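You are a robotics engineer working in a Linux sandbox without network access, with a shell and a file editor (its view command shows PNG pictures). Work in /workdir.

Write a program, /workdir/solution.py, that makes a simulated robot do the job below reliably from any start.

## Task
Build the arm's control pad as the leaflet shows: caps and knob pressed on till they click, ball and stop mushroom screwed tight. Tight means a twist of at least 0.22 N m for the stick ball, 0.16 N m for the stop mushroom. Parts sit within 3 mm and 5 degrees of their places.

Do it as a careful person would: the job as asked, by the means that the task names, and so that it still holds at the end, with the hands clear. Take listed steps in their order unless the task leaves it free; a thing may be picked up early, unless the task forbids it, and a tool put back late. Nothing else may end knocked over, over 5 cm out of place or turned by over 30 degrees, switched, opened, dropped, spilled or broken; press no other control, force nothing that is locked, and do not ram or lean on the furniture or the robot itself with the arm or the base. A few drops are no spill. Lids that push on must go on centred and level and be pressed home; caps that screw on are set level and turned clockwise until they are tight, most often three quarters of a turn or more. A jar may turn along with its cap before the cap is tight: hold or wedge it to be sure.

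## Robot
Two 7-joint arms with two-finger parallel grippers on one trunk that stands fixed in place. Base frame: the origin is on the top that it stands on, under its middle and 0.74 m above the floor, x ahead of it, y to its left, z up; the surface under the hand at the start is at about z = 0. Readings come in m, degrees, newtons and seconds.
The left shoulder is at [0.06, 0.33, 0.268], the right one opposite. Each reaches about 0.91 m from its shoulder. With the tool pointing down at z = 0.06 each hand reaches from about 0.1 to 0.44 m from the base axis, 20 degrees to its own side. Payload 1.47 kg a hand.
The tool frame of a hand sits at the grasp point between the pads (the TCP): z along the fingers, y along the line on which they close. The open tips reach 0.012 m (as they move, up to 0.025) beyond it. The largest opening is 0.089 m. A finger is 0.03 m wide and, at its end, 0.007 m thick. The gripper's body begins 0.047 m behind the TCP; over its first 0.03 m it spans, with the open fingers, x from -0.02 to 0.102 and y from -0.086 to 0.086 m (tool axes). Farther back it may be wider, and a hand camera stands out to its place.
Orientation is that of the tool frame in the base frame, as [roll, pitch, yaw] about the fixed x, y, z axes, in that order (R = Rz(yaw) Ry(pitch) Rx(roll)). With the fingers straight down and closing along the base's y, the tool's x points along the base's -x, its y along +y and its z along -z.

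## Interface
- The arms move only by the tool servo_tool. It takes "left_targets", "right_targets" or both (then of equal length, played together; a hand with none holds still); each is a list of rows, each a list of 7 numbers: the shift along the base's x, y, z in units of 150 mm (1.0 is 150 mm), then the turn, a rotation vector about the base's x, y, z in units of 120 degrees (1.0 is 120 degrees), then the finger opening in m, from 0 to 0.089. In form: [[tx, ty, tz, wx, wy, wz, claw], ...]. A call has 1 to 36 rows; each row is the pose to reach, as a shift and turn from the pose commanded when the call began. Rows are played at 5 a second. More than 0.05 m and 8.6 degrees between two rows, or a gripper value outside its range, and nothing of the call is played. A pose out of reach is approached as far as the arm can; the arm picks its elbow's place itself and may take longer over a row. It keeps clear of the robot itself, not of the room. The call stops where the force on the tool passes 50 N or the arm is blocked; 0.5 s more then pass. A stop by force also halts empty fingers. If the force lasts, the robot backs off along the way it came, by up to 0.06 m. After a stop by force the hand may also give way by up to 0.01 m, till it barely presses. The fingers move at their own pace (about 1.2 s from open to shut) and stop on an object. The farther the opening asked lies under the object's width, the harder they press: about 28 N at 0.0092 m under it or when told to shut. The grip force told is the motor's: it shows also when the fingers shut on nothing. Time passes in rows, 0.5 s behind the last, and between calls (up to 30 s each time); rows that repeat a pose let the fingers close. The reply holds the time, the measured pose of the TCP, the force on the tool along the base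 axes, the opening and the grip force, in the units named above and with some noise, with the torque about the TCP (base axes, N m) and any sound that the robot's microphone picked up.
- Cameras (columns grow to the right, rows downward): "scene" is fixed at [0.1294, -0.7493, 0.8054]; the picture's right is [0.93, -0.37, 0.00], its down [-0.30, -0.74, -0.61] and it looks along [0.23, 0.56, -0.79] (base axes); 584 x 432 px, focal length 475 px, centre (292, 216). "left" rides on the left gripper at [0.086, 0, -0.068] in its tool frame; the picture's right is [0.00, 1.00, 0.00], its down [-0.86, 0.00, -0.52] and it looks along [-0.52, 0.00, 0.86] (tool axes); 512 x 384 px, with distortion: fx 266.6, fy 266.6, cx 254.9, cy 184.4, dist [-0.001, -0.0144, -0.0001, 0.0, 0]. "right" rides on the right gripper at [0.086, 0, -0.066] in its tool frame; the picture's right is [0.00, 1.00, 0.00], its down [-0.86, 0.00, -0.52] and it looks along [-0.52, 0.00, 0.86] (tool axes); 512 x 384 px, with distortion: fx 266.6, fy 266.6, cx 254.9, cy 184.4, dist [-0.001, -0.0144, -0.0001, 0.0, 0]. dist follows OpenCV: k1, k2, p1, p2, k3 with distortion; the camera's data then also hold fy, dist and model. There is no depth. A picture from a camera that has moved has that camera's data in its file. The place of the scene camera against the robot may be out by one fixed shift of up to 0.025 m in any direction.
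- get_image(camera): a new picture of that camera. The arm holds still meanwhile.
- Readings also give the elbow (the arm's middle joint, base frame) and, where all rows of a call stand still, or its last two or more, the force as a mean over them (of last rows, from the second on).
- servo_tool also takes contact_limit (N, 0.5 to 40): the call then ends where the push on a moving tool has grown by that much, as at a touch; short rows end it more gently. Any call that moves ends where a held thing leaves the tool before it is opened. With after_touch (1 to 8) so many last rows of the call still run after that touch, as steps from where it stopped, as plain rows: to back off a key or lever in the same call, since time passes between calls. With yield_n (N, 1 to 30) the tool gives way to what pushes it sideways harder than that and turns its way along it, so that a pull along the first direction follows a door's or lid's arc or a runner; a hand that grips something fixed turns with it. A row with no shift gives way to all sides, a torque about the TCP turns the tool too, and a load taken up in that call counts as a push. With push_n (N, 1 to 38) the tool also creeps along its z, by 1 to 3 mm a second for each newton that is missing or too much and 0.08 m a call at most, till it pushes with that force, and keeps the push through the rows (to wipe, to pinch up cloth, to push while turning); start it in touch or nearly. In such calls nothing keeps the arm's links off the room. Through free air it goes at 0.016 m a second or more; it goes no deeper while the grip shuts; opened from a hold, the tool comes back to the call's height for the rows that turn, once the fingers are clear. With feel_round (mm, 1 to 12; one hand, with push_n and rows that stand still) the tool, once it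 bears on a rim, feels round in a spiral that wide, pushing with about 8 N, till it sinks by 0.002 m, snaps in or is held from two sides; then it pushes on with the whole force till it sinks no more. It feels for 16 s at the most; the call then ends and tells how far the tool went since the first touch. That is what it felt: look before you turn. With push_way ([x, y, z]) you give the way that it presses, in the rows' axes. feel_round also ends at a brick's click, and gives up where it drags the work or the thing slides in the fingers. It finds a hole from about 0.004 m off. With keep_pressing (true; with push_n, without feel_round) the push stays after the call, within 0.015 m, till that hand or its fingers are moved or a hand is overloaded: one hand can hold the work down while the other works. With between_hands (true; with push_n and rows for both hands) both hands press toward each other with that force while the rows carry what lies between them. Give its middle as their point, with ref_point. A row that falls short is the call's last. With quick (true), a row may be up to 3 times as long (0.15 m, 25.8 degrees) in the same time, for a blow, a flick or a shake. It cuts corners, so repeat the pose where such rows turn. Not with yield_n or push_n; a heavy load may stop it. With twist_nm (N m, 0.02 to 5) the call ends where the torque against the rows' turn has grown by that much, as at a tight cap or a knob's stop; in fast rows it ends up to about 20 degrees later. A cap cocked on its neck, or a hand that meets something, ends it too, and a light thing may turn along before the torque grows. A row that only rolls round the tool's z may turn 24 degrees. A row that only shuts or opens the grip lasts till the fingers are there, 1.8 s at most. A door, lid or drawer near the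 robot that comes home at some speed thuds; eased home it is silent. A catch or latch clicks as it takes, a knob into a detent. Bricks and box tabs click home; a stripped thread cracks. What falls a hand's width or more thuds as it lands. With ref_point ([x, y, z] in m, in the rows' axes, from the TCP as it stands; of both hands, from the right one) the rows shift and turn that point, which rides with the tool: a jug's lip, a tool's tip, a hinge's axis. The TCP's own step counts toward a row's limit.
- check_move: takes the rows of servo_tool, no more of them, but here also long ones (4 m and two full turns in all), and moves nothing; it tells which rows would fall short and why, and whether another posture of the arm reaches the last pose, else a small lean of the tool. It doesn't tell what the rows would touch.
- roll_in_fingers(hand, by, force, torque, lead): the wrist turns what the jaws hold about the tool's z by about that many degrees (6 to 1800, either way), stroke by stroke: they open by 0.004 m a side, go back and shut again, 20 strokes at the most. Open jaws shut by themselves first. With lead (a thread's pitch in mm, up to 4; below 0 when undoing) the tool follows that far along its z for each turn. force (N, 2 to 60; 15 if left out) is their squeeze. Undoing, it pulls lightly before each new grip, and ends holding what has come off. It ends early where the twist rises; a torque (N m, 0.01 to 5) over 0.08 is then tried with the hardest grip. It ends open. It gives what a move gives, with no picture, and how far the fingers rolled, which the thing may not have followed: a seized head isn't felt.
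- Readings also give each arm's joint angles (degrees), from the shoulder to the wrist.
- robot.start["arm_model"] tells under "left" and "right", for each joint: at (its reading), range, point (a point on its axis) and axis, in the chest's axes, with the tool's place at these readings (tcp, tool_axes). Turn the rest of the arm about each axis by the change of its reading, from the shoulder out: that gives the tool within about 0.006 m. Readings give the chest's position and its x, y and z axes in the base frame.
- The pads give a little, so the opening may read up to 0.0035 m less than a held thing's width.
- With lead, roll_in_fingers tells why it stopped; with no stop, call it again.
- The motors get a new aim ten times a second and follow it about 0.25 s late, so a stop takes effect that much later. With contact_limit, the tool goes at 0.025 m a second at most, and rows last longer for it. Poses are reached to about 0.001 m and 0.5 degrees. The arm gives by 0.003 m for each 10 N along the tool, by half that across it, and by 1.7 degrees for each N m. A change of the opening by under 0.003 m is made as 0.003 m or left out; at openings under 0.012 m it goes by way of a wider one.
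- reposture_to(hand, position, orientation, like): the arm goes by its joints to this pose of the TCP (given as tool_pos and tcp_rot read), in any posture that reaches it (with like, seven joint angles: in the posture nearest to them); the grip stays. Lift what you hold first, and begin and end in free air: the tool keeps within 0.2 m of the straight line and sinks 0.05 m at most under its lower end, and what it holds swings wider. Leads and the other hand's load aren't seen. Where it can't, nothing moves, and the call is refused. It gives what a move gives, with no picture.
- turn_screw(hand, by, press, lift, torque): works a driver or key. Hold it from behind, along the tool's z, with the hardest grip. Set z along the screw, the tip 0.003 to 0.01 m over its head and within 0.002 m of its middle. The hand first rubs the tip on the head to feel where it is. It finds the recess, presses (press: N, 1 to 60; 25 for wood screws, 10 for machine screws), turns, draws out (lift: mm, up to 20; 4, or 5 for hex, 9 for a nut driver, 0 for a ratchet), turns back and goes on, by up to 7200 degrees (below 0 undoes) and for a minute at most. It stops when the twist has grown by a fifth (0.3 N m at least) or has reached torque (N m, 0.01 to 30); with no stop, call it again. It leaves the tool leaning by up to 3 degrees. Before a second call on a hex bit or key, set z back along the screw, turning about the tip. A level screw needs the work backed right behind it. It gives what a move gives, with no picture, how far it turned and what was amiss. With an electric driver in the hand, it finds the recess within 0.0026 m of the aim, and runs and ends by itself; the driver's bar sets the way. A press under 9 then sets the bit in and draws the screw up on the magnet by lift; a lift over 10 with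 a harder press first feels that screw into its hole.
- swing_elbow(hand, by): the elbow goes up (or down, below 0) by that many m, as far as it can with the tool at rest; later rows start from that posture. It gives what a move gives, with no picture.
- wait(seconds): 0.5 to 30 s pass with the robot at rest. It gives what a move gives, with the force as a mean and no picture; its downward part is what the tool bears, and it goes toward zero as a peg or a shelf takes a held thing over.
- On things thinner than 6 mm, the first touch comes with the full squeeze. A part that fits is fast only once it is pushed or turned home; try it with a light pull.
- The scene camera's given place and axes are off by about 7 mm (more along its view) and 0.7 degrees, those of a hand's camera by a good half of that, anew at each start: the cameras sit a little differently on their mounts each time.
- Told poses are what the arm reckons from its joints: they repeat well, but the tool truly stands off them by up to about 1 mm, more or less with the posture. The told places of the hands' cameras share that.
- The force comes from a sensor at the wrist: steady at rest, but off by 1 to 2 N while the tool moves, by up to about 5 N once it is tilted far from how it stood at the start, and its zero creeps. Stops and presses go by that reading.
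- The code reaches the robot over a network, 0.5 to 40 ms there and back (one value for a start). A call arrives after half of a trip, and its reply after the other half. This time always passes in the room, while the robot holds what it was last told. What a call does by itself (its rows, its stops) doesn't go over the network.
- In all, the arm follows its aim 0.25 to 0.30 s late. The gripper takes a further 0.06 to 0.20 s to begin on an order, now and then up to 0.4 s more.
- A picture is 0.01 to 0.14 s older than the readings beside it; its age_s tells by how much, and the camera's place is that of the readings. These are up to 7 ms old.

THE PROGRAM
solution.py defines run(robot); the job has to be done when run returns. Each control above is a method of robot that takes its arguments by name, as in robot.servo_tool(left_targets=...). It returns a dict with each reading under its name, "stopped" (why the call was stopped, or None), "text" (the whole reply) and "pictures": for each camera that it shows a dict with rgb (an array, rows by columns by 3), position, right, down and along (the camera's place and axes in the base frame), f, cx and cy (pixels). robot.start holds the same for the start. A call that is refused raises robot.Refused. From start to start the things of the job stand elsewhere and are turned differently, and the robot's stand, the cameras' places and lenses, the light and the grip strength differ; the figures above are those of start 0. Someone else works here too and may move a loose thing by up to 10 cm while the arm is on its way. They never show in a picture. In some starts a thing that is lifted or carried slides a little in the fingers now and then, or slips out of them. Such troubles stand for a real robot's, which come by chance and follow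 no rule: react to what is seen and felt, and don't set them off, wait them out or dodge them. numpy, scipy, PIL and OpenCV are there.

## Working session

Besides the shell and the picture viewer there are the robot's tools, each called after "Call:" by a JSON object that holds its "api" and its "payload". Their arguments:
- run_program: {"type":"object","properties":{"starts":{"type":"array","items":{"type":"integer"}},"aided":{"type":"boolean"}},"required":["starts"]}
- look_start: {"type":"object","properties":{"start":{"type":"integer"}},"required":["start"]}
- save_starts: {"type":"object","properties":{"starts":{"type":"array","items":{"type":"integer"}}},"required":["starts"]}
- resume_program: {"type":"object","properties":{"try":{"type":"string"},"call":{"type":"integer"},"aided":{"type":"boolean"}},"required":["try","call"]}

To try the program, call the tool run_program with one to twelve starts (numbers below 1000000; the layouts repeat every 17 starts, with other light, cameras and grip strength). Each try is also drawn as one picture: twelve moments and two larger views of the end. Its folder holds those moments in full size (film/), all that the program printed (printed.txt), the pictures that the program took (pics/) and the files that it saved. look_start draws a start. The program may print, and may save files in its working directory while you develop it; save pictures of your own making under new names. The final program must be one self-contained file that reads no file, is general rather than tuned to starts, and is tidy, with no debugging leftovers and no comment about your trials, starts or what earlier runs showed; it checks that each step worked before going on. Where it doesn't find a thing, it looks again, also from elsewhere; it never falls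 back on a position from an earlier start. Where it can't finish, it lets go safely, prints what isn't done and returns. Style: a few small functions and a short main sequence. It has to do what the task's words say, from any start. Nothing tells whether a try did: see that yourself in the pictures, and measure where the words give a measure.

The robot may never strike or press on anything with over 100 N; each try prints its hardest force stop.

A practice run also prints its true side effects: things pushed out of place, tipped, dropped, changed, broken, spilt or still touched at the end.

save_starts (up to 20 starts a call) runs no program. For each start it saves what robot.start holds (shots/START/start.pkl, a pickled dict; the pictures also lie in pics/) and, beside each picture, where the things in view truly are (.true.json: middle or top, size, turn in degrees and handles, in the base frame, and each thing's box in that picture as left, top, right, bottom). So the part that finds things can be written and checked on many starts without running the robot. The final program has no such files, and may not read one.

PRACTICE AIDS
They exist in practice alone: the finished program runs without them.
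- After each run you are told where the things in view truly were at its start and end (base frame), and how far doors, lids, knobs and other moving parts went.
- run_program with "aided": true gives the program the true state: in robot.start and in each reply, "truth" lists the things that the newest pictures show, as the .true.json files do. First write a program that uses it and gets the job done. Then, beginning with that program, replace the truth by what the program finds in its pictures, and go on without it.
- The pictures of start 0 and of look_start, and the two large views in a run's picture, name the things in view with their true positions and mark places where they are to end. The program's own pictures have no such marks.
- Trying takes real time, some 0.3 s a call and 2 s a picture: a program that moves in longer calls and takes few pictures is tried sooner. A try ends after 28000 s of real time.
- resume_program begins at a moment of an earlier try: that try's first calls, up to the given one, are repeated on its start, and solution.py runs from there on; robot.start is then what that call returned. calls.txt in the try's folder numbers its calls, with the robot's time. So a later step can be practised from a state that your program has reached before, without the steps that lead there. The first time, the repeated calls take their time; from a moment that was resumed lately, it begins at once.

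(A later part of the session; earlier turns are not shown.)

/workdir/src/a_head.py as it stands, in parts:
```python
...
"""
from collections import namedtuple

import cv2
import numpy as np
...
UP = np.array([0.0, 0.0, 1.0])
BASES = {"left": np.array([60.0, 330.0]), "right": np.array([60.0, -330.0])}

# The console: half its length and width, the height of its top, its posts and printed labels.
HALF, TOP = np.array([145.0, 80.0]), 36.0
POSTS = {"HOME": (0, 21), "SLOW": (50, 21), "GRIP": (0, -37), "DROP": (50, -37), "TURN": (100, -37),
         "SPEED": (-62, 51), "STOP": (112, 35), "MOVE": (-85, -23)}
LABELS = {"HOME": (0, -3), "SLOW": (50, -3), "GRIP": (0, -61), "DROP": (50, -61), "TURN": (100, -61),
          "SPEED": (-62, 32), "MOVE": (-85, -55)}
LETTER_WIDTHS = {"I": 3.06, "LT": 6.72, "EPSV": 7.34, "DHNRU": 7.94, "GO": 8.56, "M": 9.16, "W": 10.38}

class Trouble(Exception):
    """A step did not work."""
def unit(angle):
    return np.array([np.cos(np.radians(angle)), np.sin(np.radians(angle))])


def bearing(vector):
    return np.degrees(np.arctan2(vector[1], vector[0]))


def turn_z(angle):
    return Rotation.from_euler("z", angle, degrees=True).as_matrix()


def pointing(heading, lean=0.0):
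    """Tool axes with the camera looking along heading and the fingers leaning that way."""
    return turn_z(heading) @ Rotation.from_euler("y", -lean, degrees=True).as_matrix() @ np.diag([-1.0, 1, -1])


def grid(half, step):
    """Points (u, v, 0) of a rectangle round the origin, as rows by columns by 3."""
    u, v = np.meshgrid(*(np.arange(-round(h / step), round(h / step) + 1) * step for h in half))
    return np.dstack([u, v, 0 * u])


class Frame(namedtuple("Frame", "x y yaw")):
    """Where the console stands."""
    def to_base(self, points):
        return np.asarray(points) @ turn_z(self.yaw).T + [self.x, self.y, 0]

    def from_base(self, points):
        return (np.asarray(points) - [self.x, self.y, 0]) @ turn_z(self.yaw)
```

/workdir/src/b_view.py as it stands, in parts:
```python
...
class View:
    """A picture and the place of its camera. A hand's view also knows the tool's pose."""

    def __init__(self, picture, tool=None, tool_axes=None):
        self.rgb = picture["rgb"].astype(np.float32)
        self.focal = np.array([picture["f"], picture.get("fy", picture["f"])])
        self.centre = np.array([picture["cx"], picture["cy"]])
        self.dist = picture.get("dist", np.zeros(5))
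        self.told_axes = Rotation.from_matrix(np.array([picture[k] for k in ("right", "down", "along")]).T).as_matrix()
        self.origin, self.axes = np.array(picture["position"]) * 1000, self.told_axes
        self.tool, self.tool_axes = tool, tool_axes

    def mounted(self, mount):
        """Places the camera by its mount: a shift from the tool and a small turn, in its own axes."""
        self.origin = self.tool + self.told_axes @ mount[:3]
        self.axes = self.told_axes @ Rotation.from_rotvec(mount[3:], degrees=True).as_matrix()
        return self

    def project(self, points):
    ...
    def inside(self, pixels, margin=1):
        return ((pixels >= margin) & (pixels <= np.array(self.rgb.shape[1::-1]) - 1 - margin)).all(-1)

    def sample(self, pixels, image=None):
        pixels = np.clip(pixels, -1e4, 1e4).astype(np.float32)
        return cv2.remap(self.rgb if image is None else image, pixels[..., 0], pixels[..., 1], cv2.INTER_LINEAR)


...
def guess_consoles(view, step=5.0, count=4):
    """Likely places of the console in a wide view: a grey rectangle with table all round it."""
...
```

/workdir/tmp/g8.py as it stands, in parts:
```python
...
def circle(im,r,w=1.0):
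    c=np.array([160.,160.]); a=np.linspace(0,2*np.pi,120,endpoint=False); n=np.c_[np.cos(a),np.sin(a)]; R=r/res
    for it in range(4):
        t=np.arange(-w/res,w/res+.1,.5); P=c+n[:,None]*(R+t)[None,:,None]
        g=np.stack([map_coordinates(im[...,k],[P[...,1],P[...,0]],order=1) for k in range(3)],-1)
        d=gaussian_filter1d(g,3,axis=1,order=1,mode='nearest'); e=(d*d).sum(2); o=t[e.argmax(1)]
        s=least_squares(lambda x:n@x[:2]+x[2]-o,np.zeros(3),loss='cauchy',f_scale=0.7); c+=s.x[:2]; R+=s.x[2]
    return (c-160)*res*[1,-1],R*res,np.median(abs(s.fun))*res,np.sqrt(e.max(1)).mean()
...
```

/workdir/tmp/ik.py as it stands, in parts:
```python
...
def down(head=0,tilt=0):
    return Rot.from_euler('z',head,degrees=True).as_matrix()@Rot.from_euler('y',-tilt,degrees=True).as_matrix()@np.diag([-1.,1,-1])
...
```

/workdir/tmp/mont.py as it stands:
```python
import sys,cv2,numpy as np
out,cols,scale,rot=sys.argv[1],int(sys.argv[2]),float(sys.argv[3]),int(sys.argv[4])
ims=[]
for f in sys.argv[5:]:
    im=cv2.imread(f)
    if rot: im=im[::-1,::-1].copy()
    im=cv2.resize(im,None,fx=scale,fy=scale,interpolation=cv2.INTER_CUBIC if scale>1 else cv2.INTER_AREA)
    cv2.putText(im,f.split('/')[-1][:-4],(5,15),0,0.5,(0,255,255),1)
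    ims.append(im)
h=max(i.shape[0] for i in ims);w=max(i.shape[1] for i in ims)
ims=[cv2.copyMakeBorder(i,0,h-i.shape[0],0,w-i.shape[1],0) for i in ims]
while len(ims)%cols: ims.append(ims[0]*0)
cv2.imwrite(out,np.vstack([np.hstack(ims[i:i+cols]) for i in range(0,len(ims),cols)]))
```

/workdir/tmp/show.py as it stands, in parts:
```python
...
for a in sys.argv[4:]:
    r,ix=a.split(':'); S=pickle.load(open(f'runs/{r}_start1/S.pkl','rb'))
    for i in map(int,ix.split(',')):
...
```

```bash
cd /workdir; cat > src/c_labels.py <<'E'


# ---------------------------------------------------------------- reading the console's labels

@lru_cache(None)
def drawn(word, step):
    """The ink of a printed label, with step mm to the pixel and rows along v."""
    widths = [next(width for letters, width in LETTER_WIDTHS.items() if letter in letters) for letter in word]
    widths = np.array(widths) * min(1.0, 35.7 / sum(widths)) * 40
    sheet, left = np.zeros((450, 1610), np.float32), 805 - widths.sum() / 2
    for letter, width in zip(word, widths):
        glyph = cv2.putText(np.zeros((200, 200), np.uint8), letter, (40, 150), cv2.FONT_HERSHEY_SIMPLEX, 4, 1, 16)
        x, y, w, h = cv2.boundingRect(glyph)
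        inset = 0 if letter in "TVW" else 24
        first, last = round(left + inset), round(left + width - inset)
        sheet[71:379, first:last] = cv2.resize(glyph[y:y + h, x:x + w].astype(np.float32), (last - first, 308))
        left += width
    small = cv2.resize(sheet[::-1], grid(LABEL_HALF, step).shape[1::-1], interpolation=cv2.INTER_AREA)
    return cv2.GaussianBlur(small, (0, 0), 1.6)


def ink(view, frame, middle, half, step):
    """How much darker than its surroundings each point of a piece of the console's top looks."""
    pixels = view.project(frame.to_base(grid(half, step) + [*middle, TOP]))
    grey = view.sample(pixels).mean(-1) + 1
    size = int(5 / step) | 1
    paper = cv2.morphologyEx(cv2.GaussianBlur(grey, (0, 0), 0.5 / step), cv2.MORPH_CLOSE, np.ones((size, size)))
    return (1 - grey / cv2.blur(paper, (size, size))) * view.inside(pixels)


def summit(scores):
    """The highest score and its place from the middle, as columns and rows with fractions."""
    row, column = np.unravel_index(scores[1:-1, 1:-1].argmax(), np.array(scores.shape) - 2)
    near = scores[row:row + 3, column:column + 3]
    fraction = [np.clip((a - c) / min(2 * (a - 2 * b + c), -1e-6), -1, 1) for a, b, c in (near[1], near[:, 1])]
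    return near[1, 1], np.array([column, row]) + 1 + fraction - (np.array(scores.shape[::-1]) - 1) / 2


def read_labels(view, frame, slack=5.0, step=0.25):
    """Pairs of a label's place on the console and its pixel, for those seen near where they are due."""
    found = []
    for word, place in LABELS.items():
        if view.inside(view.project(frame.to_base(grid(LABEL_HALF, 5.0) + [*place, TOP]))).all():
            patch = ink(view, frame, place, LABEL_HALF + slack, step)
            score, shift = summit(cv2.matchTemplate(patch, drawn(word, step), cv2.TM_CCOEFF_NORMED))
            if score > 0.78:
                found.append(([*place, TOP], view.project(frame.to_base([*(place + shift * step), TOP]))))
    return found


def search_labels(view, frame, reach=130, turn=30):
    """The place near the given one where the pattern of all labels fits best."""
    pattern = np.zeros(grid(HALF, 1.0).shape[:2], np.float32)
    for word, place in LABELS.items():
        label = drawn(word, 1.0)
        column, row = np.round(place + HALF - LABEL_HALF).astype(int)
        pattern[row:row + label.shape[0], column:column + label.shape[1]] = label
    pattern -= cv2.GaussianBlur(pattern, (0, 0), 6)
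    found = []
    for change in np.arange(-turn, turn + 1, 1.5):
        turned = frame._replace(yaw=frame.yaw + change)
        patch = np.clip(ink(view, turned, (0, 0), HALF + reach, 1.0), 0, 0.4)
        score, shift = summit(cv2.matchTemplate(patch, pattern, cv2.TM_CCORR))
        found.append((score, Frame(*turned.to_base([*shift, 0])[:2], turned.yaw)))
    return max(found)[1]


def misfit(view, frame, labels):
    return np.ravel([view.project(frame.to_base(place)) - pixel for place, pixel in labels])


def locate_console(view, frame, least=2):
    """Where the labels put the console, or None if too few of them can be read."""
    labels = read_labels(view, frame)
    if len(labels) < least:
        frame = search_labels(view, frame)
        labels = read_labels(view, frame)
    if len(labels) < least:
        return None
    fit = least_squares(lambda x: np.r_[misfit(view, Frame(*x), labels), 0.2 * (x[2] - frame.yaw)], frame,
                        loss="soft_l1", f_scale=0.3)
    return Frame(*fit.x)


def fit_mount(views, frame, mount):
    """The camera's mount and the console's place that best explain the labels in views from all round."""
    def errors(x):
        parts = [misfit(view.mounted(x[3:]), Frame(*x[:3]), labels) for view, labels in sights]
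        return np.concatenate(parts + [0.02 * (x[3:] - mount)])

    x = np.r_[frame, mount]
    for slack in (12.0, 3.0):
        sights = [(view, read_labels(view.mounted(x[3:]), Frame(*x[:3]), slack)) for view in views]
        fit = least_squares(errors, x, loss="soft_l1", f_scale=0.4)
        x = fit.x
    if sum(len(labels) > 1 for _, labels in sights) < 0.7 * len(views) or np.median(np.abs(fit.fun)) > 0.5:
        raise Trouble("the views of the console do not agree")
    return Frame(*x[:3]), x[3:]
E
cat > src/d_arm.py <<'E'


# ---------------------------------------------------------------- moving an arm

class Pose(namedtuple("Pose", "radius azimuth height roll lean")):
    """A tool pose as seen from the arm's base. At roll 0 the camera looks outward, at lean 0 the fingers point down."""

    def cartesian(self, base):
        axes = Rotation.from_euler("ZYZ", [self.azimuth, -self.lean, self.roll], degrees=True).as_matrix()
        return np.r_[base + self.radius * unit(self.azimuth), self.height], axes @ np.diag([-1.0, 1, -1])


def tip_reach(gap):
    """How far the fingertips stand out beyond the TCP at this opening."""
    return np.interp(gap, [0, 15, 30, 40, 48, 56, 70, 89], [24.5, 25.4, 25.2, 24.5, 23.5, 22.2, 18.9, 12.3])


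class Arm:
    """One arm. It keeps the pose last commanded (aim, aim_axes) and the last readings."""

    def __init__(self, robot, side):
        self.robot, self.side, self.base = robot, side, BASES[side]
        self.wrist_sense = np.sign(robot.start["arm_model"][side]["axis"][6][2])
        self.note(robot.start)
        self.aim, self.aim_axes, self.opening = self.at, self.axes, WIDE
        first = View(robot.start["pictures"][side])
        self.mount = np.r_[(first.origin - self.at) @ first.axes, 0, 0, 0]

    def note(self, reply):
        def reading(name):
            return np.array(reply[f"{self.side}_{name}"], float)

        self.at = reading("tool_pos") * 1000
        self.axes = Rotation.from_euler("xyz", reading("tcp_rot"), degrees=True).as_matrix()
        self.force, self.torque = reading("wrist_force"), reading("ft_torque")
        self.gap, self.squeeze = reading("finger_gap") * 1000, reading("finger_force")
        self.wrist = reading("joint angles")[6]
        self.stopped, self.text = reply["stopped"], reply["text"]

    def pose_at(self, point, roll, lean=0.0):
        outward = point[:2] - self.base
        return Pose(np.linalg.norm(outward), bearing(outward), point[2], roll, lean)

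    def pose(self):
        pose = self.pose_at(self.aim, 0.0)
        axes = turn_z(-pose.azimuth) @ self.aim_axes @ np.diag([-1.0, 1, -1])
        lean = np.degrees(np.arctan2(-axes[0, 2], axes[2, 2]))
        roll = bearing(Rotation.from_euler("y", lean, degrees=True).apply(axes[:, 0]))
        by_wrist = 180 + self.wrist_sense * self.wrist
        return pose._replace(roll=by_wrist + (roll - by_wrist + 180) % 360 - 180, lean=lean)

    def rows(self, path):
        return {f"{self.side}_targets": [
            [*(point - self.aim) / 150, *Rotation.from_matrix(axes @ self.aim_axes.T).as_rotvec(degrees=True) / 120,
             self.opening / 1000] for point, axes in path]}

    def reaches(self, path):
        some = path[::-1][::-(-len(path) // 36)][::-1]
        return "every row is in reach" in self.robot.check_move(**self.rows(some))["text"]

    def play(self, path, **options):
        """Plays (point, axes) rows. Tells whether the tool got to the last of them."""
        for first in range(0, len(path), 20):
            rows = path[first:first + 20]
            self.note(self.robot.servo_tool(**self.rows(rows), **options))
            self.aim, self.aim_axes = np.array(rows[-1][0], float), rows[-1][1]
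            turned = Rotation.from_matrix(self.axes @ self.aim_axes.T).magnitude() > 0.05
            if self.stopped or turned or "push_n" in options or np.linalg.norm(self.at - self.aim) > 12:
                self.aim, self.aim_axes = self.at, self.axes
                return False
        return True

    def line(self, point, axes=None, step=45.0):
        turn = Rotation.from_matrix((self.aim_axes if axes is None else axes) @ self.aim_axes.T).as_rotvec()
        count = int(max(np.linalg.norm(point - self.aim) / step, np.degrees(np.linalg.norm(turn)) / 8)) + 1
        return [(self.aim + (point - self.aim) * share, Rotation.from_rotvec(turn * share).as_matrix() @ self.aim_axes)
                for share in np.arange(1, count + 1) / count]

    def move(self, point, axes=None, step=45.0, **options):
        return self.play(self.line(point, axes, step), **options)

    def hold(self, rows=2, **options):
        return self.play([(self.aim, self.aim_axes)] * rows, **options)

    def grip(self, opening):
        self.opening = float(np.clip(opening, 0, WIDE))
        self.hold()

    def sweep(self, *poses):
        """Rows round the arm's base from the present pose through the given ones."""
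        path, last = [], np.array(self.pose())
        for pose in map(np.array, poses):
            radius, azimuth, height, roll, lean = change = pose - last
            shift = np.linalg.norm([radius, height, np.radians(azimuth) * max(last[0], pose[0])])
            count = int(max(shift / 45, np.hypot(abs(azimuth) + abs(roll), lean) / 8)) + 1
            path += [Pose(*(last + change * k / count)).cartesian(self.base) for k in range(1, count + 1)]
            last = pose
        return path

    def look(self):
        self.hold()
        picture = self.robot.get_image(camera=self.side)["pictures"][self.side]
        return View(picture, self.at, self.axes, self.gap).mounted(self.mount)
E
python3 - <<'E'
import re
s=open('/workdir/src/a_head.py').read()
s=s.replace("from collections import namedtuple\n","from collections import namedtuple\nfrom functools import lru_cache\n")
s=s.replace('''LETTER_WIDTHS =''','''LABEL_HALF = np.array([20.0, 5.5])
LETTER_WIDTHS =''')
s=s.replace('''BASES = {''','''WIDE = 89.0
BASES = {''')
s=re.sub(r'def pointing.*?\n\n\n','',s,flags=re.S)
open('/workdir/src/a_head.py','w').write(s)
s=open('/workdir/src/b_view.py').read()
s=s.replace("tool=None, tool_axes=None):","tool=None, tool_axes=None, gap=None):").replace("self.tool, self.tool_axes = tool, tool_axes","self.tool, self.tool_axes, self.gap = tool, tool_axes, gap")
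open('/workdir/src/b_view.py','w').write(s)
E
cat > tmp/t2.py <<'E'
import pickle,json,time,glob
exec(''.join(open(f).read() for f in sorted(glob.glob('src/[a-d]_*.py'))))
np.set_printoptions(suppress=True,precision=2,linewidth=170)
S=pickle.load(open('runs/018_start1/S.pkl','rb'))
V=[View(p,p['tcp'][0]*1000,p['tcp'][1]) for p in S]
m=np.r_[(V[0].origin-V[0].tool)@V[0].axes,0,0,0]; print(m)
t0=time.time(); f=locate_console(V[0].mounted(m),Frame(400,150,-128)); print(f,time.time()-t0)
f,m=fit_mount(V,f,m); print(f,m,time.time()-t0)
con=Frame(354.212,192.889,-134.199)
m0=np.array([0.44,-37.05,-100.79,-0.34,0.09,-0.44])
for w,place in LABELS.items():
    o=[]
    for v in V:
        v.mounted(m0)
        if v.inside(v.project(con.to_base(grid(LABEL_HALF, 5.0) + [*place, TOP]))).all():
            sc,sh=summit(cv2.matchTemplate(ink(v,con,place,LABEL_HALF+4,.25),drawn(w,.25),cv2.TM_CCOEFF_NORMED)); o.append([sc,*(place+sh*.25)])
    o=np.array(o); g=o[:,0]>0.78; print(w,np.sort(o[:,0])[::3],np.median(o[g,1:],0),o[g,1:].std(0))
E
python3 tmp/t2.py
```

```text
[  -0.86  -38.89 -102.91    0.      0.      0.  ]
Frame(x=np.float64(351.81050198098495), y=np.float64(196.0031736006257), yaw=np.float64(-134.58669627043446)) 2.936126232147217
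Frame(x=np.float64(354.76413660162484), y=np.float64(193.56472203791478), yaw=np.float64(-134.1451169323474)) [   0.33  -37.06 -100.76   -0.33    0.11   -0.42] 8.529843091964722
HOME [0.82 0.89 0.9  0.9  0.91 0.91 0.91 0.91 0.91 0.91 0.92 0.92 0.92] [-0.87 -3.01] [0.13 0.15]
SLOW [0.79 0.91 0.92 0.93 0.93 0.93 0.93 0.94 0.94 0.94 0.94 0.94 0.95 0.95] [49.1  -2.98] [0.14 0.14]
GRIP [0.77 0.84 0.88 0.89 0.9  0.92 0.92 0.92 0.93 0.93 0.93 0.94 0.94] [ -0.76 -61.07] [0.12 0.17]
DROP [0.82 0.91 0.92 0.93 0.94 0.94 0.95 0.95 0.95 0.95 0.96 0.96 0.97] [ 49.07 -60.99] [0.13 0.16]
TURN [0.17 0.89 0.92 0.93 0.94 0.95 0.95 0.95 0.96 0.96 0.96] [ 99.21 -60.97] [0.11 0.14]
SPEED [0.19 0.9  0.91 0.92 0.92 0.92 0.92 0.93 0.93 0.93 0.94] [-62.96  31.81] [0.15 0.16]
MOVE [0.19 0.62 0.73 0.82 0.86 0.88 0.89 0.91 0.92 0.94] [-85.87 -55.12] [0.15 0.16]
```

```bash
cd /workdir; cat > tmp/t3.py <<'E'
import pickle,json,time,glob
exec(''.join(open(f).read() for f in sorted(glob.glob('src/[a-d]_*.py'))))
np.set_printoptions(suppress=True,precision=2,linewidth=170)
LABELS.update({k:(u-0.87,v-(0.19 if k=='SPEED' else 0.12 if k=='MOVE' else 0.0)) for k,(u,v) in LABELS.items()})
S=pickle.load(open('runs/018_start1/S.pkl','rb'))
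V=[View(p,p['tcp'][0]*1000,p['tcp'][1]) for p in S]
f,m=fit_mount(V,Frame(354.212,192.889,-134.199),np.array([0.44,-37.05,-100.79,-0.34,0.09,-0.44])); print(f,m)
rows=[]
for zs in ({'STOP':60,'SPEED':51,'MOVE':80},{'STOP':48,'SPEED':39,'MOVE':70}):
  ims=[]
  for w,pl in POSTS.items():
    z=zs.get(w,52 if zs['STOP']==60 else 41); acc=[]
    for v in V:
        px=v.mounted(m).project(f.to_base(grid((15,15),.125)+[*pl,z]))
        if v.inside(px).all() and px[...,1].max()<215: acc.append(v.sample(px))
    im=np.median(acc,0).astype(np.uint8)[::-1,:,::-1].copy()
    for r in ((3,) if w in('SPEED','MOVE') else (4,) ) if zs['STOP']==60 else ({'STOP':11,'SPEED':6,'MOVE':4.5}.get(w,12.5),):
        for a in range(0,360,15): cv2.circle(im,tuple(np.round(120+8*r*unit(a)).astype(int).tolist()),0,(0,255,0),2)
    ims.append(im)
  rows.append(np.hstack(ims))
cv2.imwrite('tmp/a.png',np.vstack(rows))
E
python3 tmp/t3.py
```

```text
Frame(x=np.float64(354.1801340006642), y=np.float64(192.89031663764587), yaw=np.float64(-134.19091144498498)) [   0.34  -37.07 -100.72   -0.34    0.11   -0.41]
```

View /workdir/tmp/a.png

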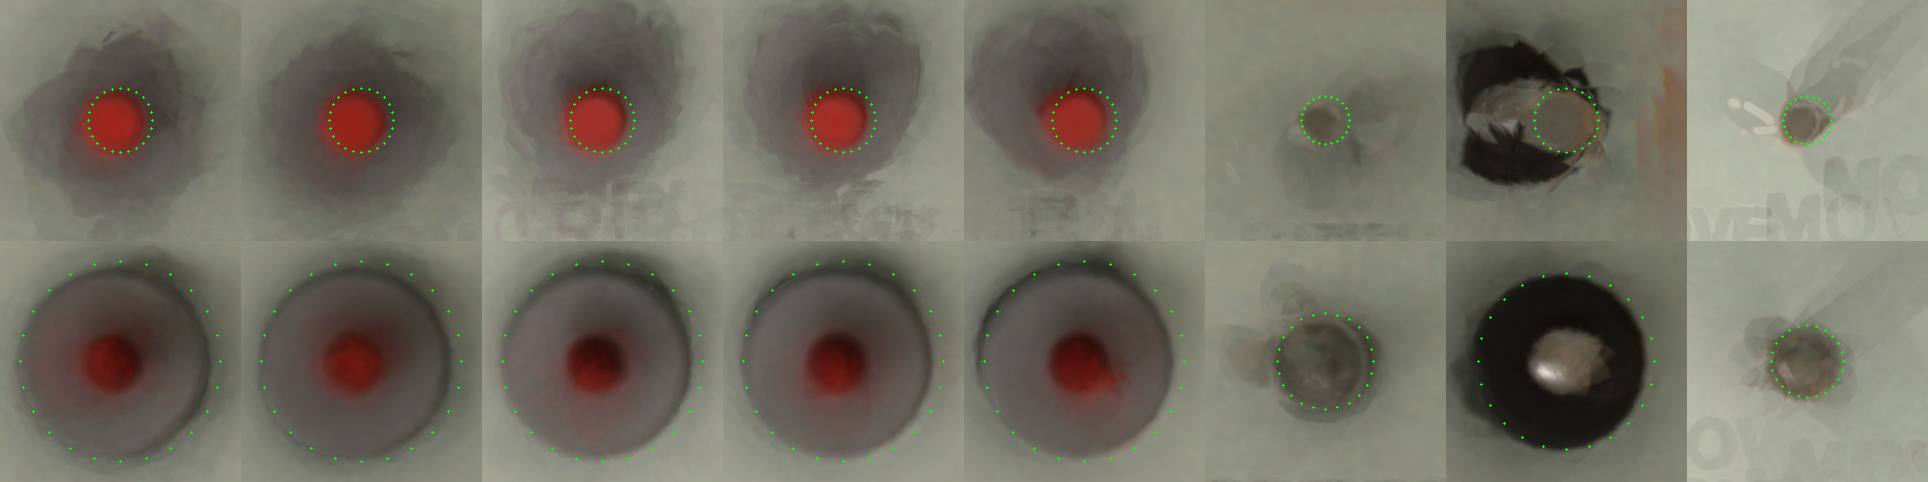

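```bash
cd /workdir; cat > tmp/t3.py <<'E'
import pickle,json,time,glob
exec(''.join(open(f).read() for f in sorted(glob.glob('src/[a-d]_*.py'))))
from scipy.ndimage import map_coordinates
np.set_printoptions(suppress=True,precision=2,linewidth=170)
S=pickle.load(open('runs/018_start1/S.pkl','rb'))
V=[View(p,p['tcp'][0]*1000,p['tcp'][1]) for p in S]
f,m=fit_mount(V,Frame(354.212,192.889,-134.199),np.array([0.44,-37.05,-100.79,-0.34,0.09,-0.44])); print(f,m)
rows=[]
for zs in ({'STOP':60,'SPEED':51,'MOVE':80},{'STOP':48,'SPEED':39,'MOVE':70}):
  ims=[]
  for w,pl in POSTS.items():
    z=zs.get(w,52 if zs['STOP']==60 else 40); acc=[]
    for v in V:
        px=v.mounted(m).project(f.to_base(grid((15,15),.125)+[*pl,z]))
        if v.inside(px).all() and px[...,1].max()<215: acc.append(v.sample(px))
    M=np.median(acc,0); im=M.astype(np.uint8)[::-1,:,::-1].copy()
    r=(3 if w in('SPEED','MOVE') else 4) if zs['STOP']==60 else {'STOP':11,'SPEED':6,'MOVE':4.5}.get(w,12.5)
    A=np.arange(0,360,10); rr=np.arange(r-1.5,r+1.2,.05); G=cv2.GaussianBlur(M,(0,0),1.5)
    prof=np.stack([map_coordinates(G[...,c],[120+8*np.outer(np.sin(np.radians(A)),rr),120+8*np.outer(np.cos(np.radians(A)),rr)],order=1) for c in range(3)],-1)
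    e=rr[np.linalg.norm(np.gradient(prof,axis=1),axis=-1).argmax(1)]
    print(w,z,least_squares(lambda x:unit(A).T@x[:2]+x[2]-e,[0,0,r],loss='cauchy',f_scale=.15).x)
    for a in range(0,360,15): cv2.circle(im,tuple(np.round(120+8*r*unit(a)).astype(int).tolist()),0,(0,255,0),2)
    ims.append(im)
  rows.append(np.hstack(ims))
cv2.imwrite('tmp/a.png',np.vstack(rows))
E
python3 tmp/t3.py
```

```text
Frame(x=np.float64(354.76407657826076), y=np.float64(193.56482392362034), yaw=np.float64(-134.1449086311283)) [   0.33  -37.06 -100.76   -0.33    0.11   -0.42]
HOME 52 [-0.1  -0.31  3.99]
SLOW 52 [-0.17 -0.26  3.9 ]
GRIP 52 [0.04 0.03 3.93]
DROP 52 [0.02 0.21 3.89]
TURN 52 [-0.19  0.17  3.9 ]
SPEED 51 [ 0.09 -0.26  2.01]
STOP 60 [ 0.73 -0.59  4.  ]
MOVE 80 [-0.07 -0.62  2.46]
HOME 40 [ 0.01 -0.14 12.48]
SLOW 40 [-0.01 -0.12 12.34]
GRIP 40 [ 0.16 -0.04 12.3 ]
DROP 40 [-0.05 -0.17 12.38]
TURN 40 [-0.05  0.   12.42]
SPEED 39 [ 0.01 -0.55  5.55]
STOP 48 [-0.13 -0.18 10.97]
MOVE 70 [ 0.39 -0.07  4.56]
```

View /workdir/tmp/a.png

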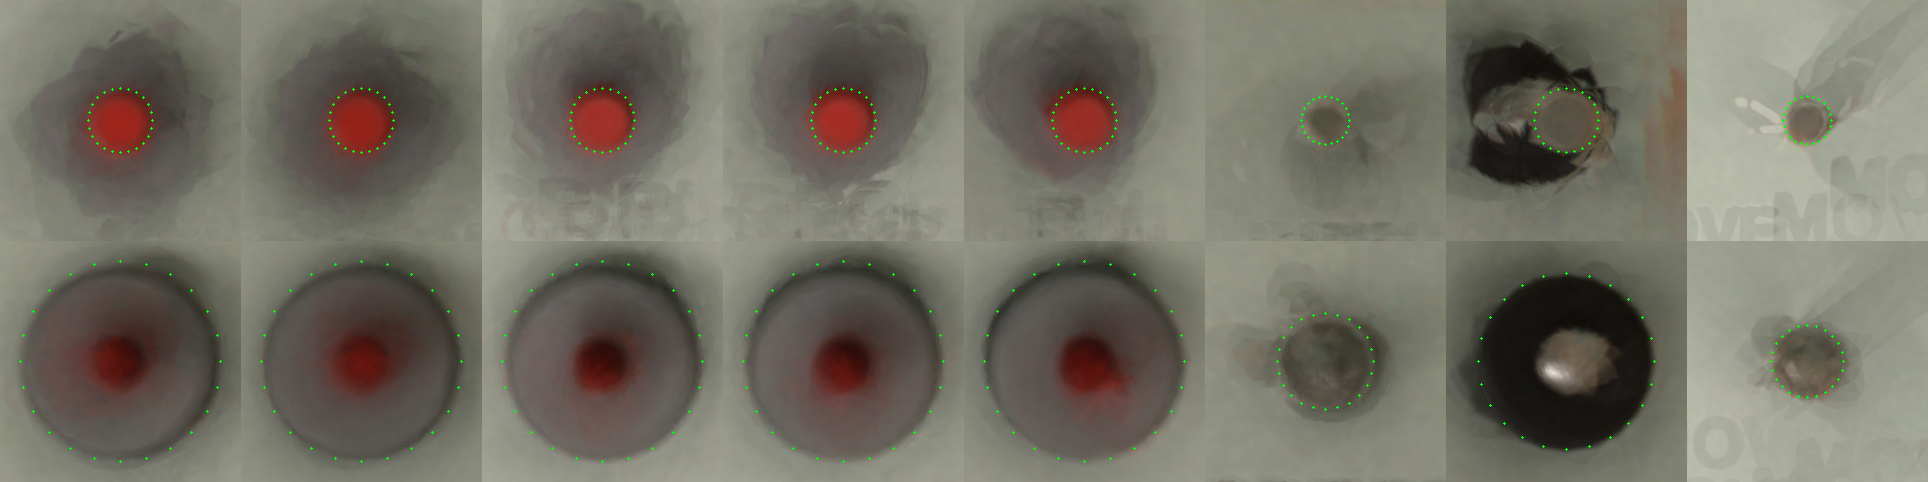

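```bash
cd /workdir; cat > tmp/t4.py <<'E'
import pickle,json,time,glob
exec(''.join(open(f).read() for f in sorted(glob.glob('src/[a-d]_*.py'))))
m=np.array([0.33,-37.06,-100.76,-0.33,0.11,-0.42]); ims=[]
for r,i in (('018',0),('012',1),('014',5),('014',6),('015',3)):
    p=pickle.load(open(f'runs/{r}_start1/S.pkl','rb'))[i]; v=View(p,p['tcp'][0]*1000,p['tcp'][1]).mounted(m)
    y,z=np.meshgrid(np.arange(-100,100,.25),np.arange(-70,35,.25)); P=np.dstack([0*y+15,y,z])@v.tool_axes.T+v.tool
    im=(255*(v.sample(v.project(P))/255)**.5).astype(np.uint8)[...,::-1].copy()
    for a in range(-100,100,10): cv2.line(im,((a+100)*4,0),((a+100)*4,420),(0,255,0) if a%50 else (0,0,255),1)
    for a in range(-70,35,10): cv2.line(im,(0,(a+70)*4),(800,(a+70)*4),(0,255,0) if a%50 else (0,0,255),1)
    cv2.putText(im,f"{p['gap']}",(5,15),0,0.6,(0,255,255),2); ims.append(im)
ims.append(ims[0]*0)
cv2.imwrite('tmp/a.png',np.vstack([np.hstack(ims[i:i+2]) for i in (0,2,4)]))
E
python3 tmp/t4.py; python3 tmp/mont.py tmp/b.png 3 1.1 0 shots/1/pics/000_scene.png shots/16/pics/000_scene.png shots/5/pics/000_scene.png runs/005_start3/pics/032_scene.png shots/6/pics/000_scene.png shots/14/pics/000_scene.png
```

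```text
(no output)
```

View /workdir/tmp/a.png

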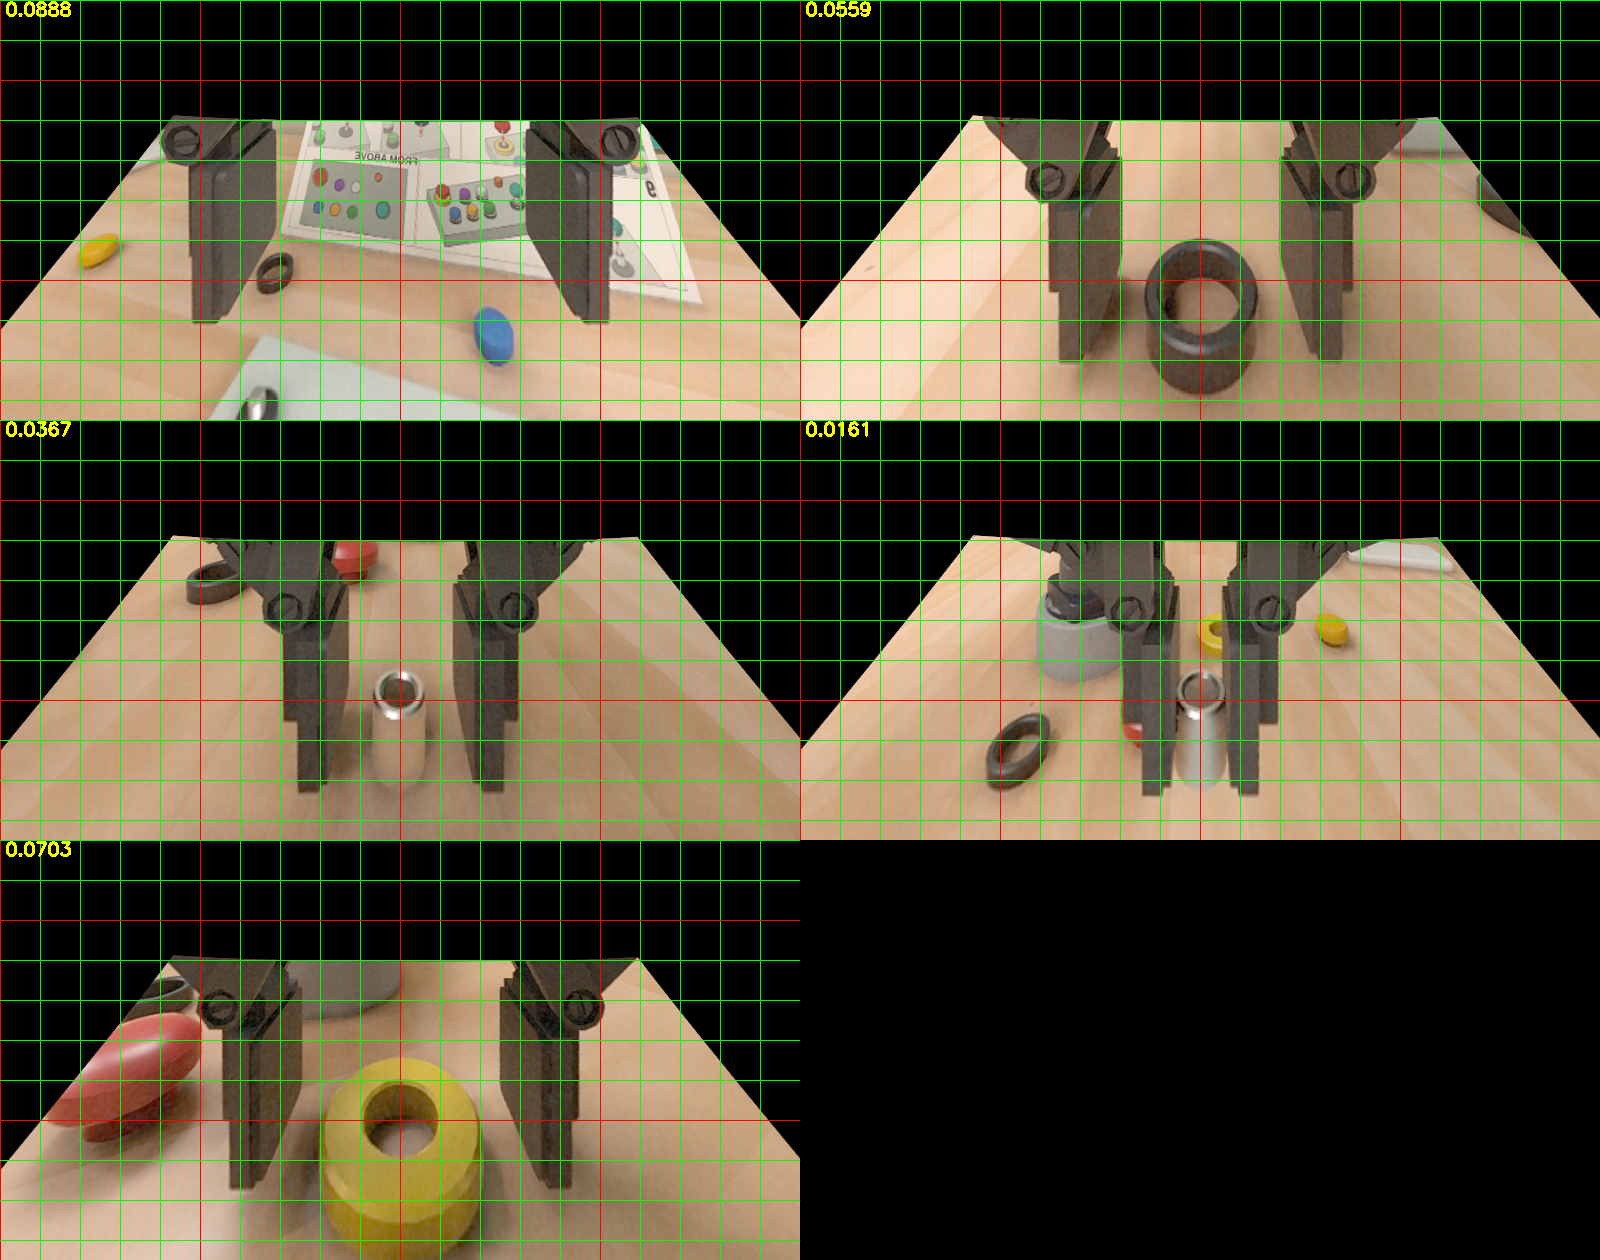

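View /workdir/tmp/b.png

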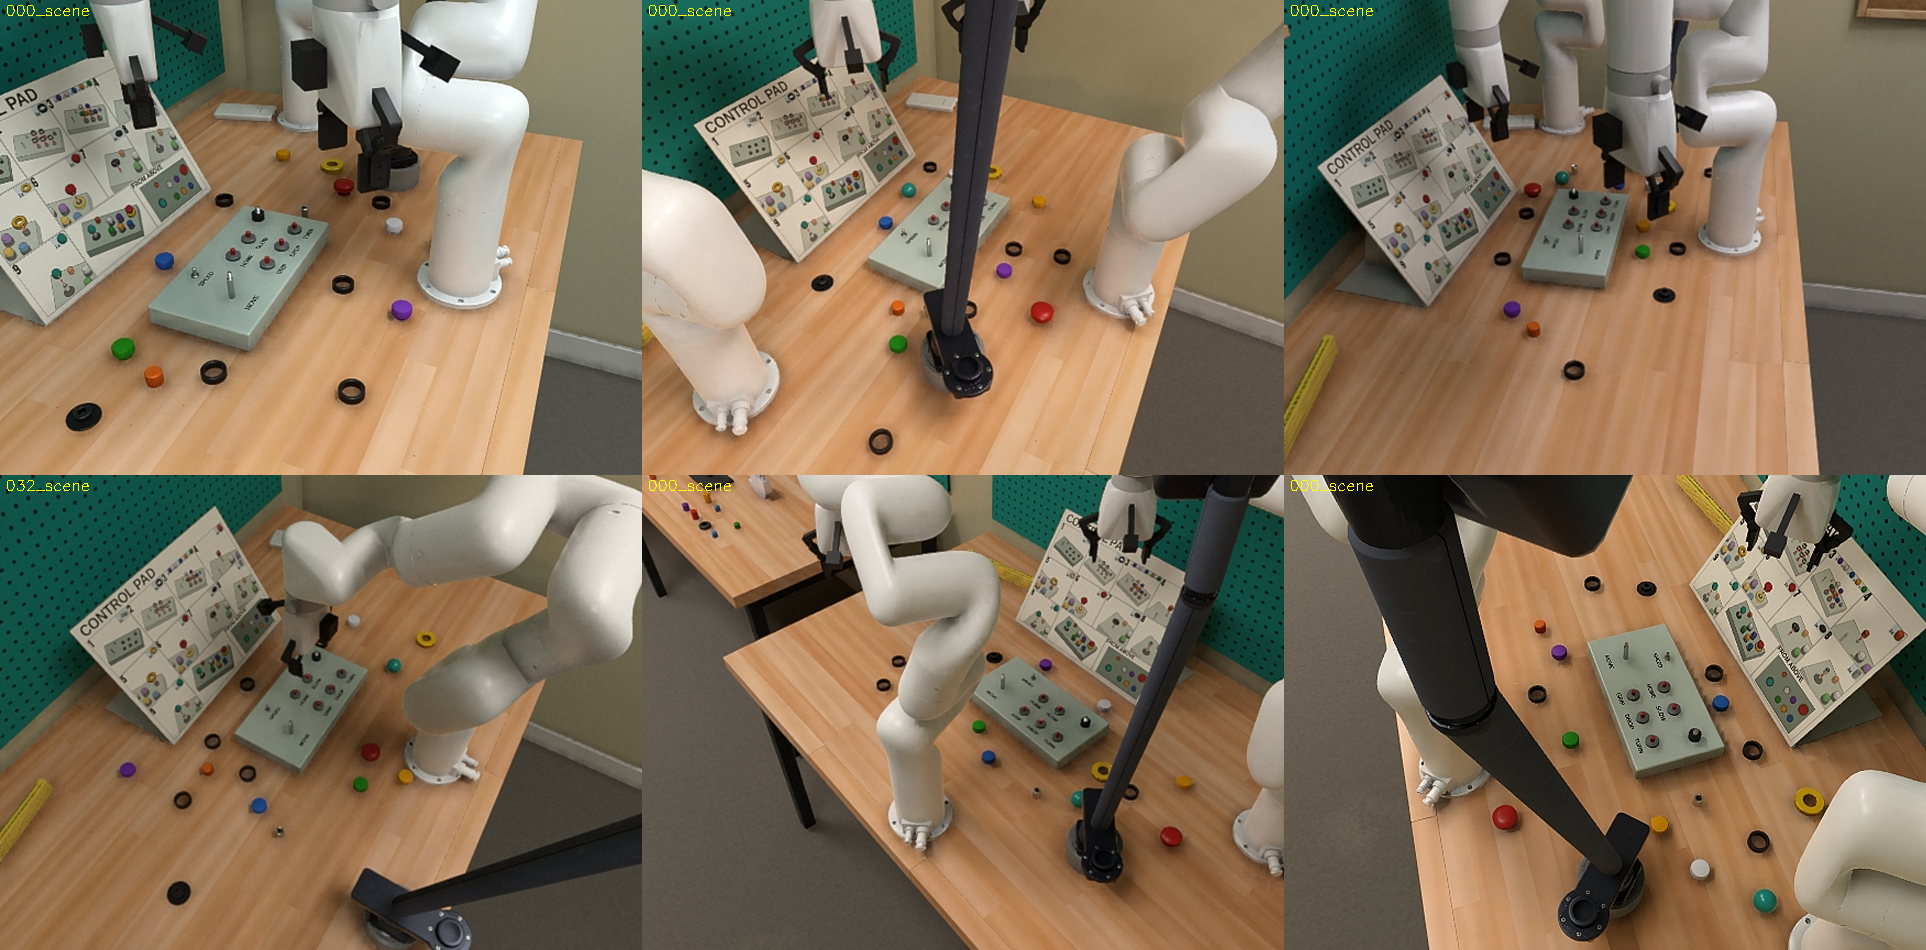

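```bash
cd /workdir; cat > src/e_room.py <<'E'


# ---------------------------------------------------------------- keeping clear

def hand_points(opening):
    """Points on the outside of the fingers, the gripper and its camera, in the tool's axes."""
    fingers = [(x, side * (opening / 2 + out), tip_reach(opening) - back) for x in (-15, 0, 15) for side in (-1, 1)
               for back, out in ((0, 0), (0, 7), (18, 0), (18, 11), (32, 11), (45, 17), (58, 28), (70, 42))]
    camera = [(x, y, z) for x in (60, 80, 102) for y in (-24, 0, 24) for z in (-47, -90)]
    body = [(*unit(angle) * radii, z) for angle in range(0, 360, 20)
            for z, radii in ((-47, (20, 50)), (-77, (38, 80)), (-120, (70, 60)), (-200, (70, 50)))]
    return np.array(fingers + camera + body)


class Bench:
    """What is known of the table: where the console stands and where the loose parts lie."""

    def __init__(self, frame):
        self.frame, self.parts = frame, []

    def pillars(self, but=None):
        """Upright things as x, y, radius and height."""
        posts = [(*self.frame.to_base([*place, 0])[:2], *POST_ROOM.get(name, (17, 66))) for name, place in POSTS.items()]
        loose = [(*part.place, part.kind.width / 2, part.kind.height) for part in self.parts if part is not but]
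        return np.array(posts + loose + ROBOT_PILLARS)

    def clearance(self, points, but=None):
        """How far the points stay from all that stands on the table, and from the walls."""
        points = np.reshape(points, (-1, 3))
        u, v, z = self.frame.from_base(points).T
        console = np.max([abs(u) - HALF[0], abs(v) - HALF[1], z - TOP], axis=0)
        leaflet = np.max([abs(u) - 240, 0.59 * z - 0.81 * (v - 185), z - 270], axis=0)
        x, y, radius, height = self.pillars(but).T
        pillars = np.maximum(np.hypot(points[:, :1] - x, points[:, 1:2] - y) - radius, points[:, 2:] - height)
        return min(console.min(), leaflet.min(), pillars.min(), 410 - v.max())

    def room(self, path, opening, but=None):
        return self.clearance([point + hand_points(opening) @ axes.T for point, axes in path], but)


def route(arm, bench, goal):
    """Rows to the goal that keep clear of the room and of the robot itself, or None."""
    start = arm.pose()
    for height, tucked in product((TRAVEL, 230, 320), (False, True)):
        first, last = (pose._replace(height=max(pose.height, height)) for pose in (start, goal))
        between = [first._replace(radius=195, roll=180), last._replace(radius=195, roll=180)] if tucked else []
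        path = arm.sweep(first, *between, last, goal)
        least = min(12, bench.room(path[:1], arm.opening) - 1, bench.room(path[-1:], arm.opening) - 1)
        if bench.room(path, arm.opening) >= least and arm.reaches(path):
            return path
    return None


def travel(arm, bench, goal):
    path = route(arm, bench, goal)
    if path is None or not arm.play(path):
        raise Trouble(f"the {arm.side} arm finds no way")


def park(arm, bench):
    """Takes the hand high up, out of the other arm's way."""
    goal = Pose(330, -40 * np.sign(arm.base[1]), 800, 180, 90)
    if arm.at[2] < 700:
        travel(arm, bench, goal._replace(radius=380, height=400, lean=0))
        arm.play(arm.sweep(goal))
E
cat > src/g_find.py <<'E'


# ---------------------------------------------------------------- finding the console

def viewing(arm, target, height, roll):
    """The pose at this height and roll in which the camera has the target before the fingers."""
    heading = bearing(target[:2] - arm.base) + roll
    point = np.r_[target[:2] + unit(heading) * (86 - 0.4 * (height + 68 - target[2])), height]
    return arm.pose_at(point, roll)


def find_console(robot, arms):
    """The arm nearer to the console, the other arm, and the bench with the console's rough place."""
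    for roll in (180, 110, 250):
        for guess in guess_consoles(View(robot.get_image(camera="scene")["pictures"]["scene"])):
            bench = Bench(guess)
            arm, helper = sorted(arms, key=lambda arm: np.linalg.norm(arm.base - guess[:2]))
            with suppress(Trouble):
                park(helper, bench)
                travel(arm, bench, viewing(arm, guess.to_base([0, 0, TOP]), 260, roll))
                bench.frame = locate_console(arm.look(), guess, least=3)
                if bench.frame:
                    return arm, helper, bench
    raise Trouble("the console is not in sight")


def calibrate(arm, bench):
    """Looks at the console from all round to learn how the hand's camera really sits."""
    views = []
    for roll, heights in zip((45, 135, 225, 315), cycle([(220, 130), (130, 220)])):
        for height in heights:
            travel(arm, bench, viewing(arm, bench.frame.to_base([0, -15, TOP]), height, roll))
            views.append(arm.look())
    bench.frame, arm.mount = fit_mount(views, bench.frame, arm.mount)
    return [view.mounted(arm.mount) for view in views]
E
cat > src/z_main.py <<'E'


def run(robot):
    arm, helper, bench = find_console(robot, [Arm(robot, side) for side in BASES])
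    print(arm.side, bench.frame, helper.at, helper.pose())
    robot.get_image(camera="scene")
    views = calibrate(arm, bench)
    print(bench.frame, arm.mount.round(2), [len(read_labels(v, bench.frame)) for v in views])
    for k, spot in enumerate([(0, 170), (-250, 130), (-380, -50), (-230, -200), (0, -160), (230, -200), (330, -50), (250, 130)]):
        for roll in ((180, 90, 270), (90, 270, 180), (270, 180, 90))[k % 3]:
            goal = viewing(arm, bench.frame.to_base([*spot, 0]), (210, 130)[k % 2], roll)
            if bench.room([goal.cartesian(arm.base)], WIDE) > 20:
                try:
                    travel(arm, bench, goal)
                    arm.look()
                    break
                except Trouble as t:
                    print(spot, roll, t)
    point = bench.frame.to_base([0, 130, 190])
    travel(arm, bench, arm.pose_at(point, 40 if (bench.frame.yaw + 90 - bearing(point[:2] - arm.base)) % 360 < 180 else 320, 25))
    arm.look()
E
cat > dev.py <<'E'


# ======== dev wrapper
import pickle as _pk, traceback as _tb, time as _time
np.set_printoptions(suppress=True, precision=2, linewidth=170)
_run, _look, _note, LOG, STATE = run, Arm.look, Arm.note, [], {}
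class _Spy:
    def __init__(s, robot): s.r = robot; s.n = 0
    def __getattr__(s, k):
        f = getattr(s.r, k)
        if k in ("start", "Refused"): return f
        def g(**kw):
            r = f(**kw); s.n += 1; STATE["last"] = r; STATE["n"] = s.n
            if k != "check_move":
                for x in r.get("text", "").split("\n"):
                    if any(w in x for w in ("leant", "thud", "crack", "short", "out of reach", "left the tool")): print("   >", s.n, k, x[:200])
            return r
        return g
def _lk(self):
    v = _look(self); r = STATE["last"]
    p = dict(r["pictures"][self.side]); p["rgb"] = cv2.imencode(".png", p["rgb"])[1]
    LOG.append(dict(picture=p, tool=v.tool, tool_axes=v.tool_axes, gap=v.gap, truth=r.get("truth"), side=self.side, call=STATE["n"],
                    tag="/".join(f.name for f in _tb.extract_stack()[-4:-1])))
    STATE[self.side] = self
    return v
Arm.look = _lk
_binit = Bench.__init__
def _bi(self, *a): _binit(self, *a); STATE["bench"] = self
Bench.__init__ = _bi
def run(robot):
    t0 = _time.time()
    try: _run(_Spy(robot))
    except Exception: print(_tb.format_exc())
    _pk.dump(dict(views=LOG, frame=tuple(STATE["bench"].frame or ()), mounts={s: STATE[s].mount for s in BASES if s in STATE}), open("log.pkl", "wb"))
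    print("calls", STATE["n"], "pictures", len(LOG), "real", round(_time.time() - t0))
E
cat > build.sh <<'E'
#!/bin/bash
cd /workdir; cat src/*.py > solution.py; [ "$1" = final ] || cat dev.py >> solution.py; python3 -m pyflakes solution.py 2>/dev/null; python3 -c "import solution"; wc -l solution.py
E
chmod +x build.sh
python3 - <<'E'
s=open('/workdir/src/a_head.py').read()
s=s.replace("from functools import lru_cache\n","from contextlib import suppress\nfrom functools import lru_cache\nfrom itertools import cycle, product\n")
s=s.replace('''WIDE = 89.0
''','''WIDE, TRAVEL = 89.0, 140.0
''')
s=s.replace('''

# The console:''','''
ROBOT_PILLARS = [(0, 0, 48, 110), (-55, 0, 40, 130),
                 *((x + dx, y, radius, height) for x, y in BASES.values()
                   for dx, radius, height in ((0, 64, 14), (0, 48, 200), (-70, 28, 60)))]

# The console:''')
s=s.replace('''LABELS = {''','''POST_ROOM = {"SPEED": (11, 61), "STOP": (24, 78), "MOVE": (21, 102)}
LABELS = {''')
open('/workdir/src/a_head.py','w').write(s)
E
./build.sh
```

```text
486 solution.py
```

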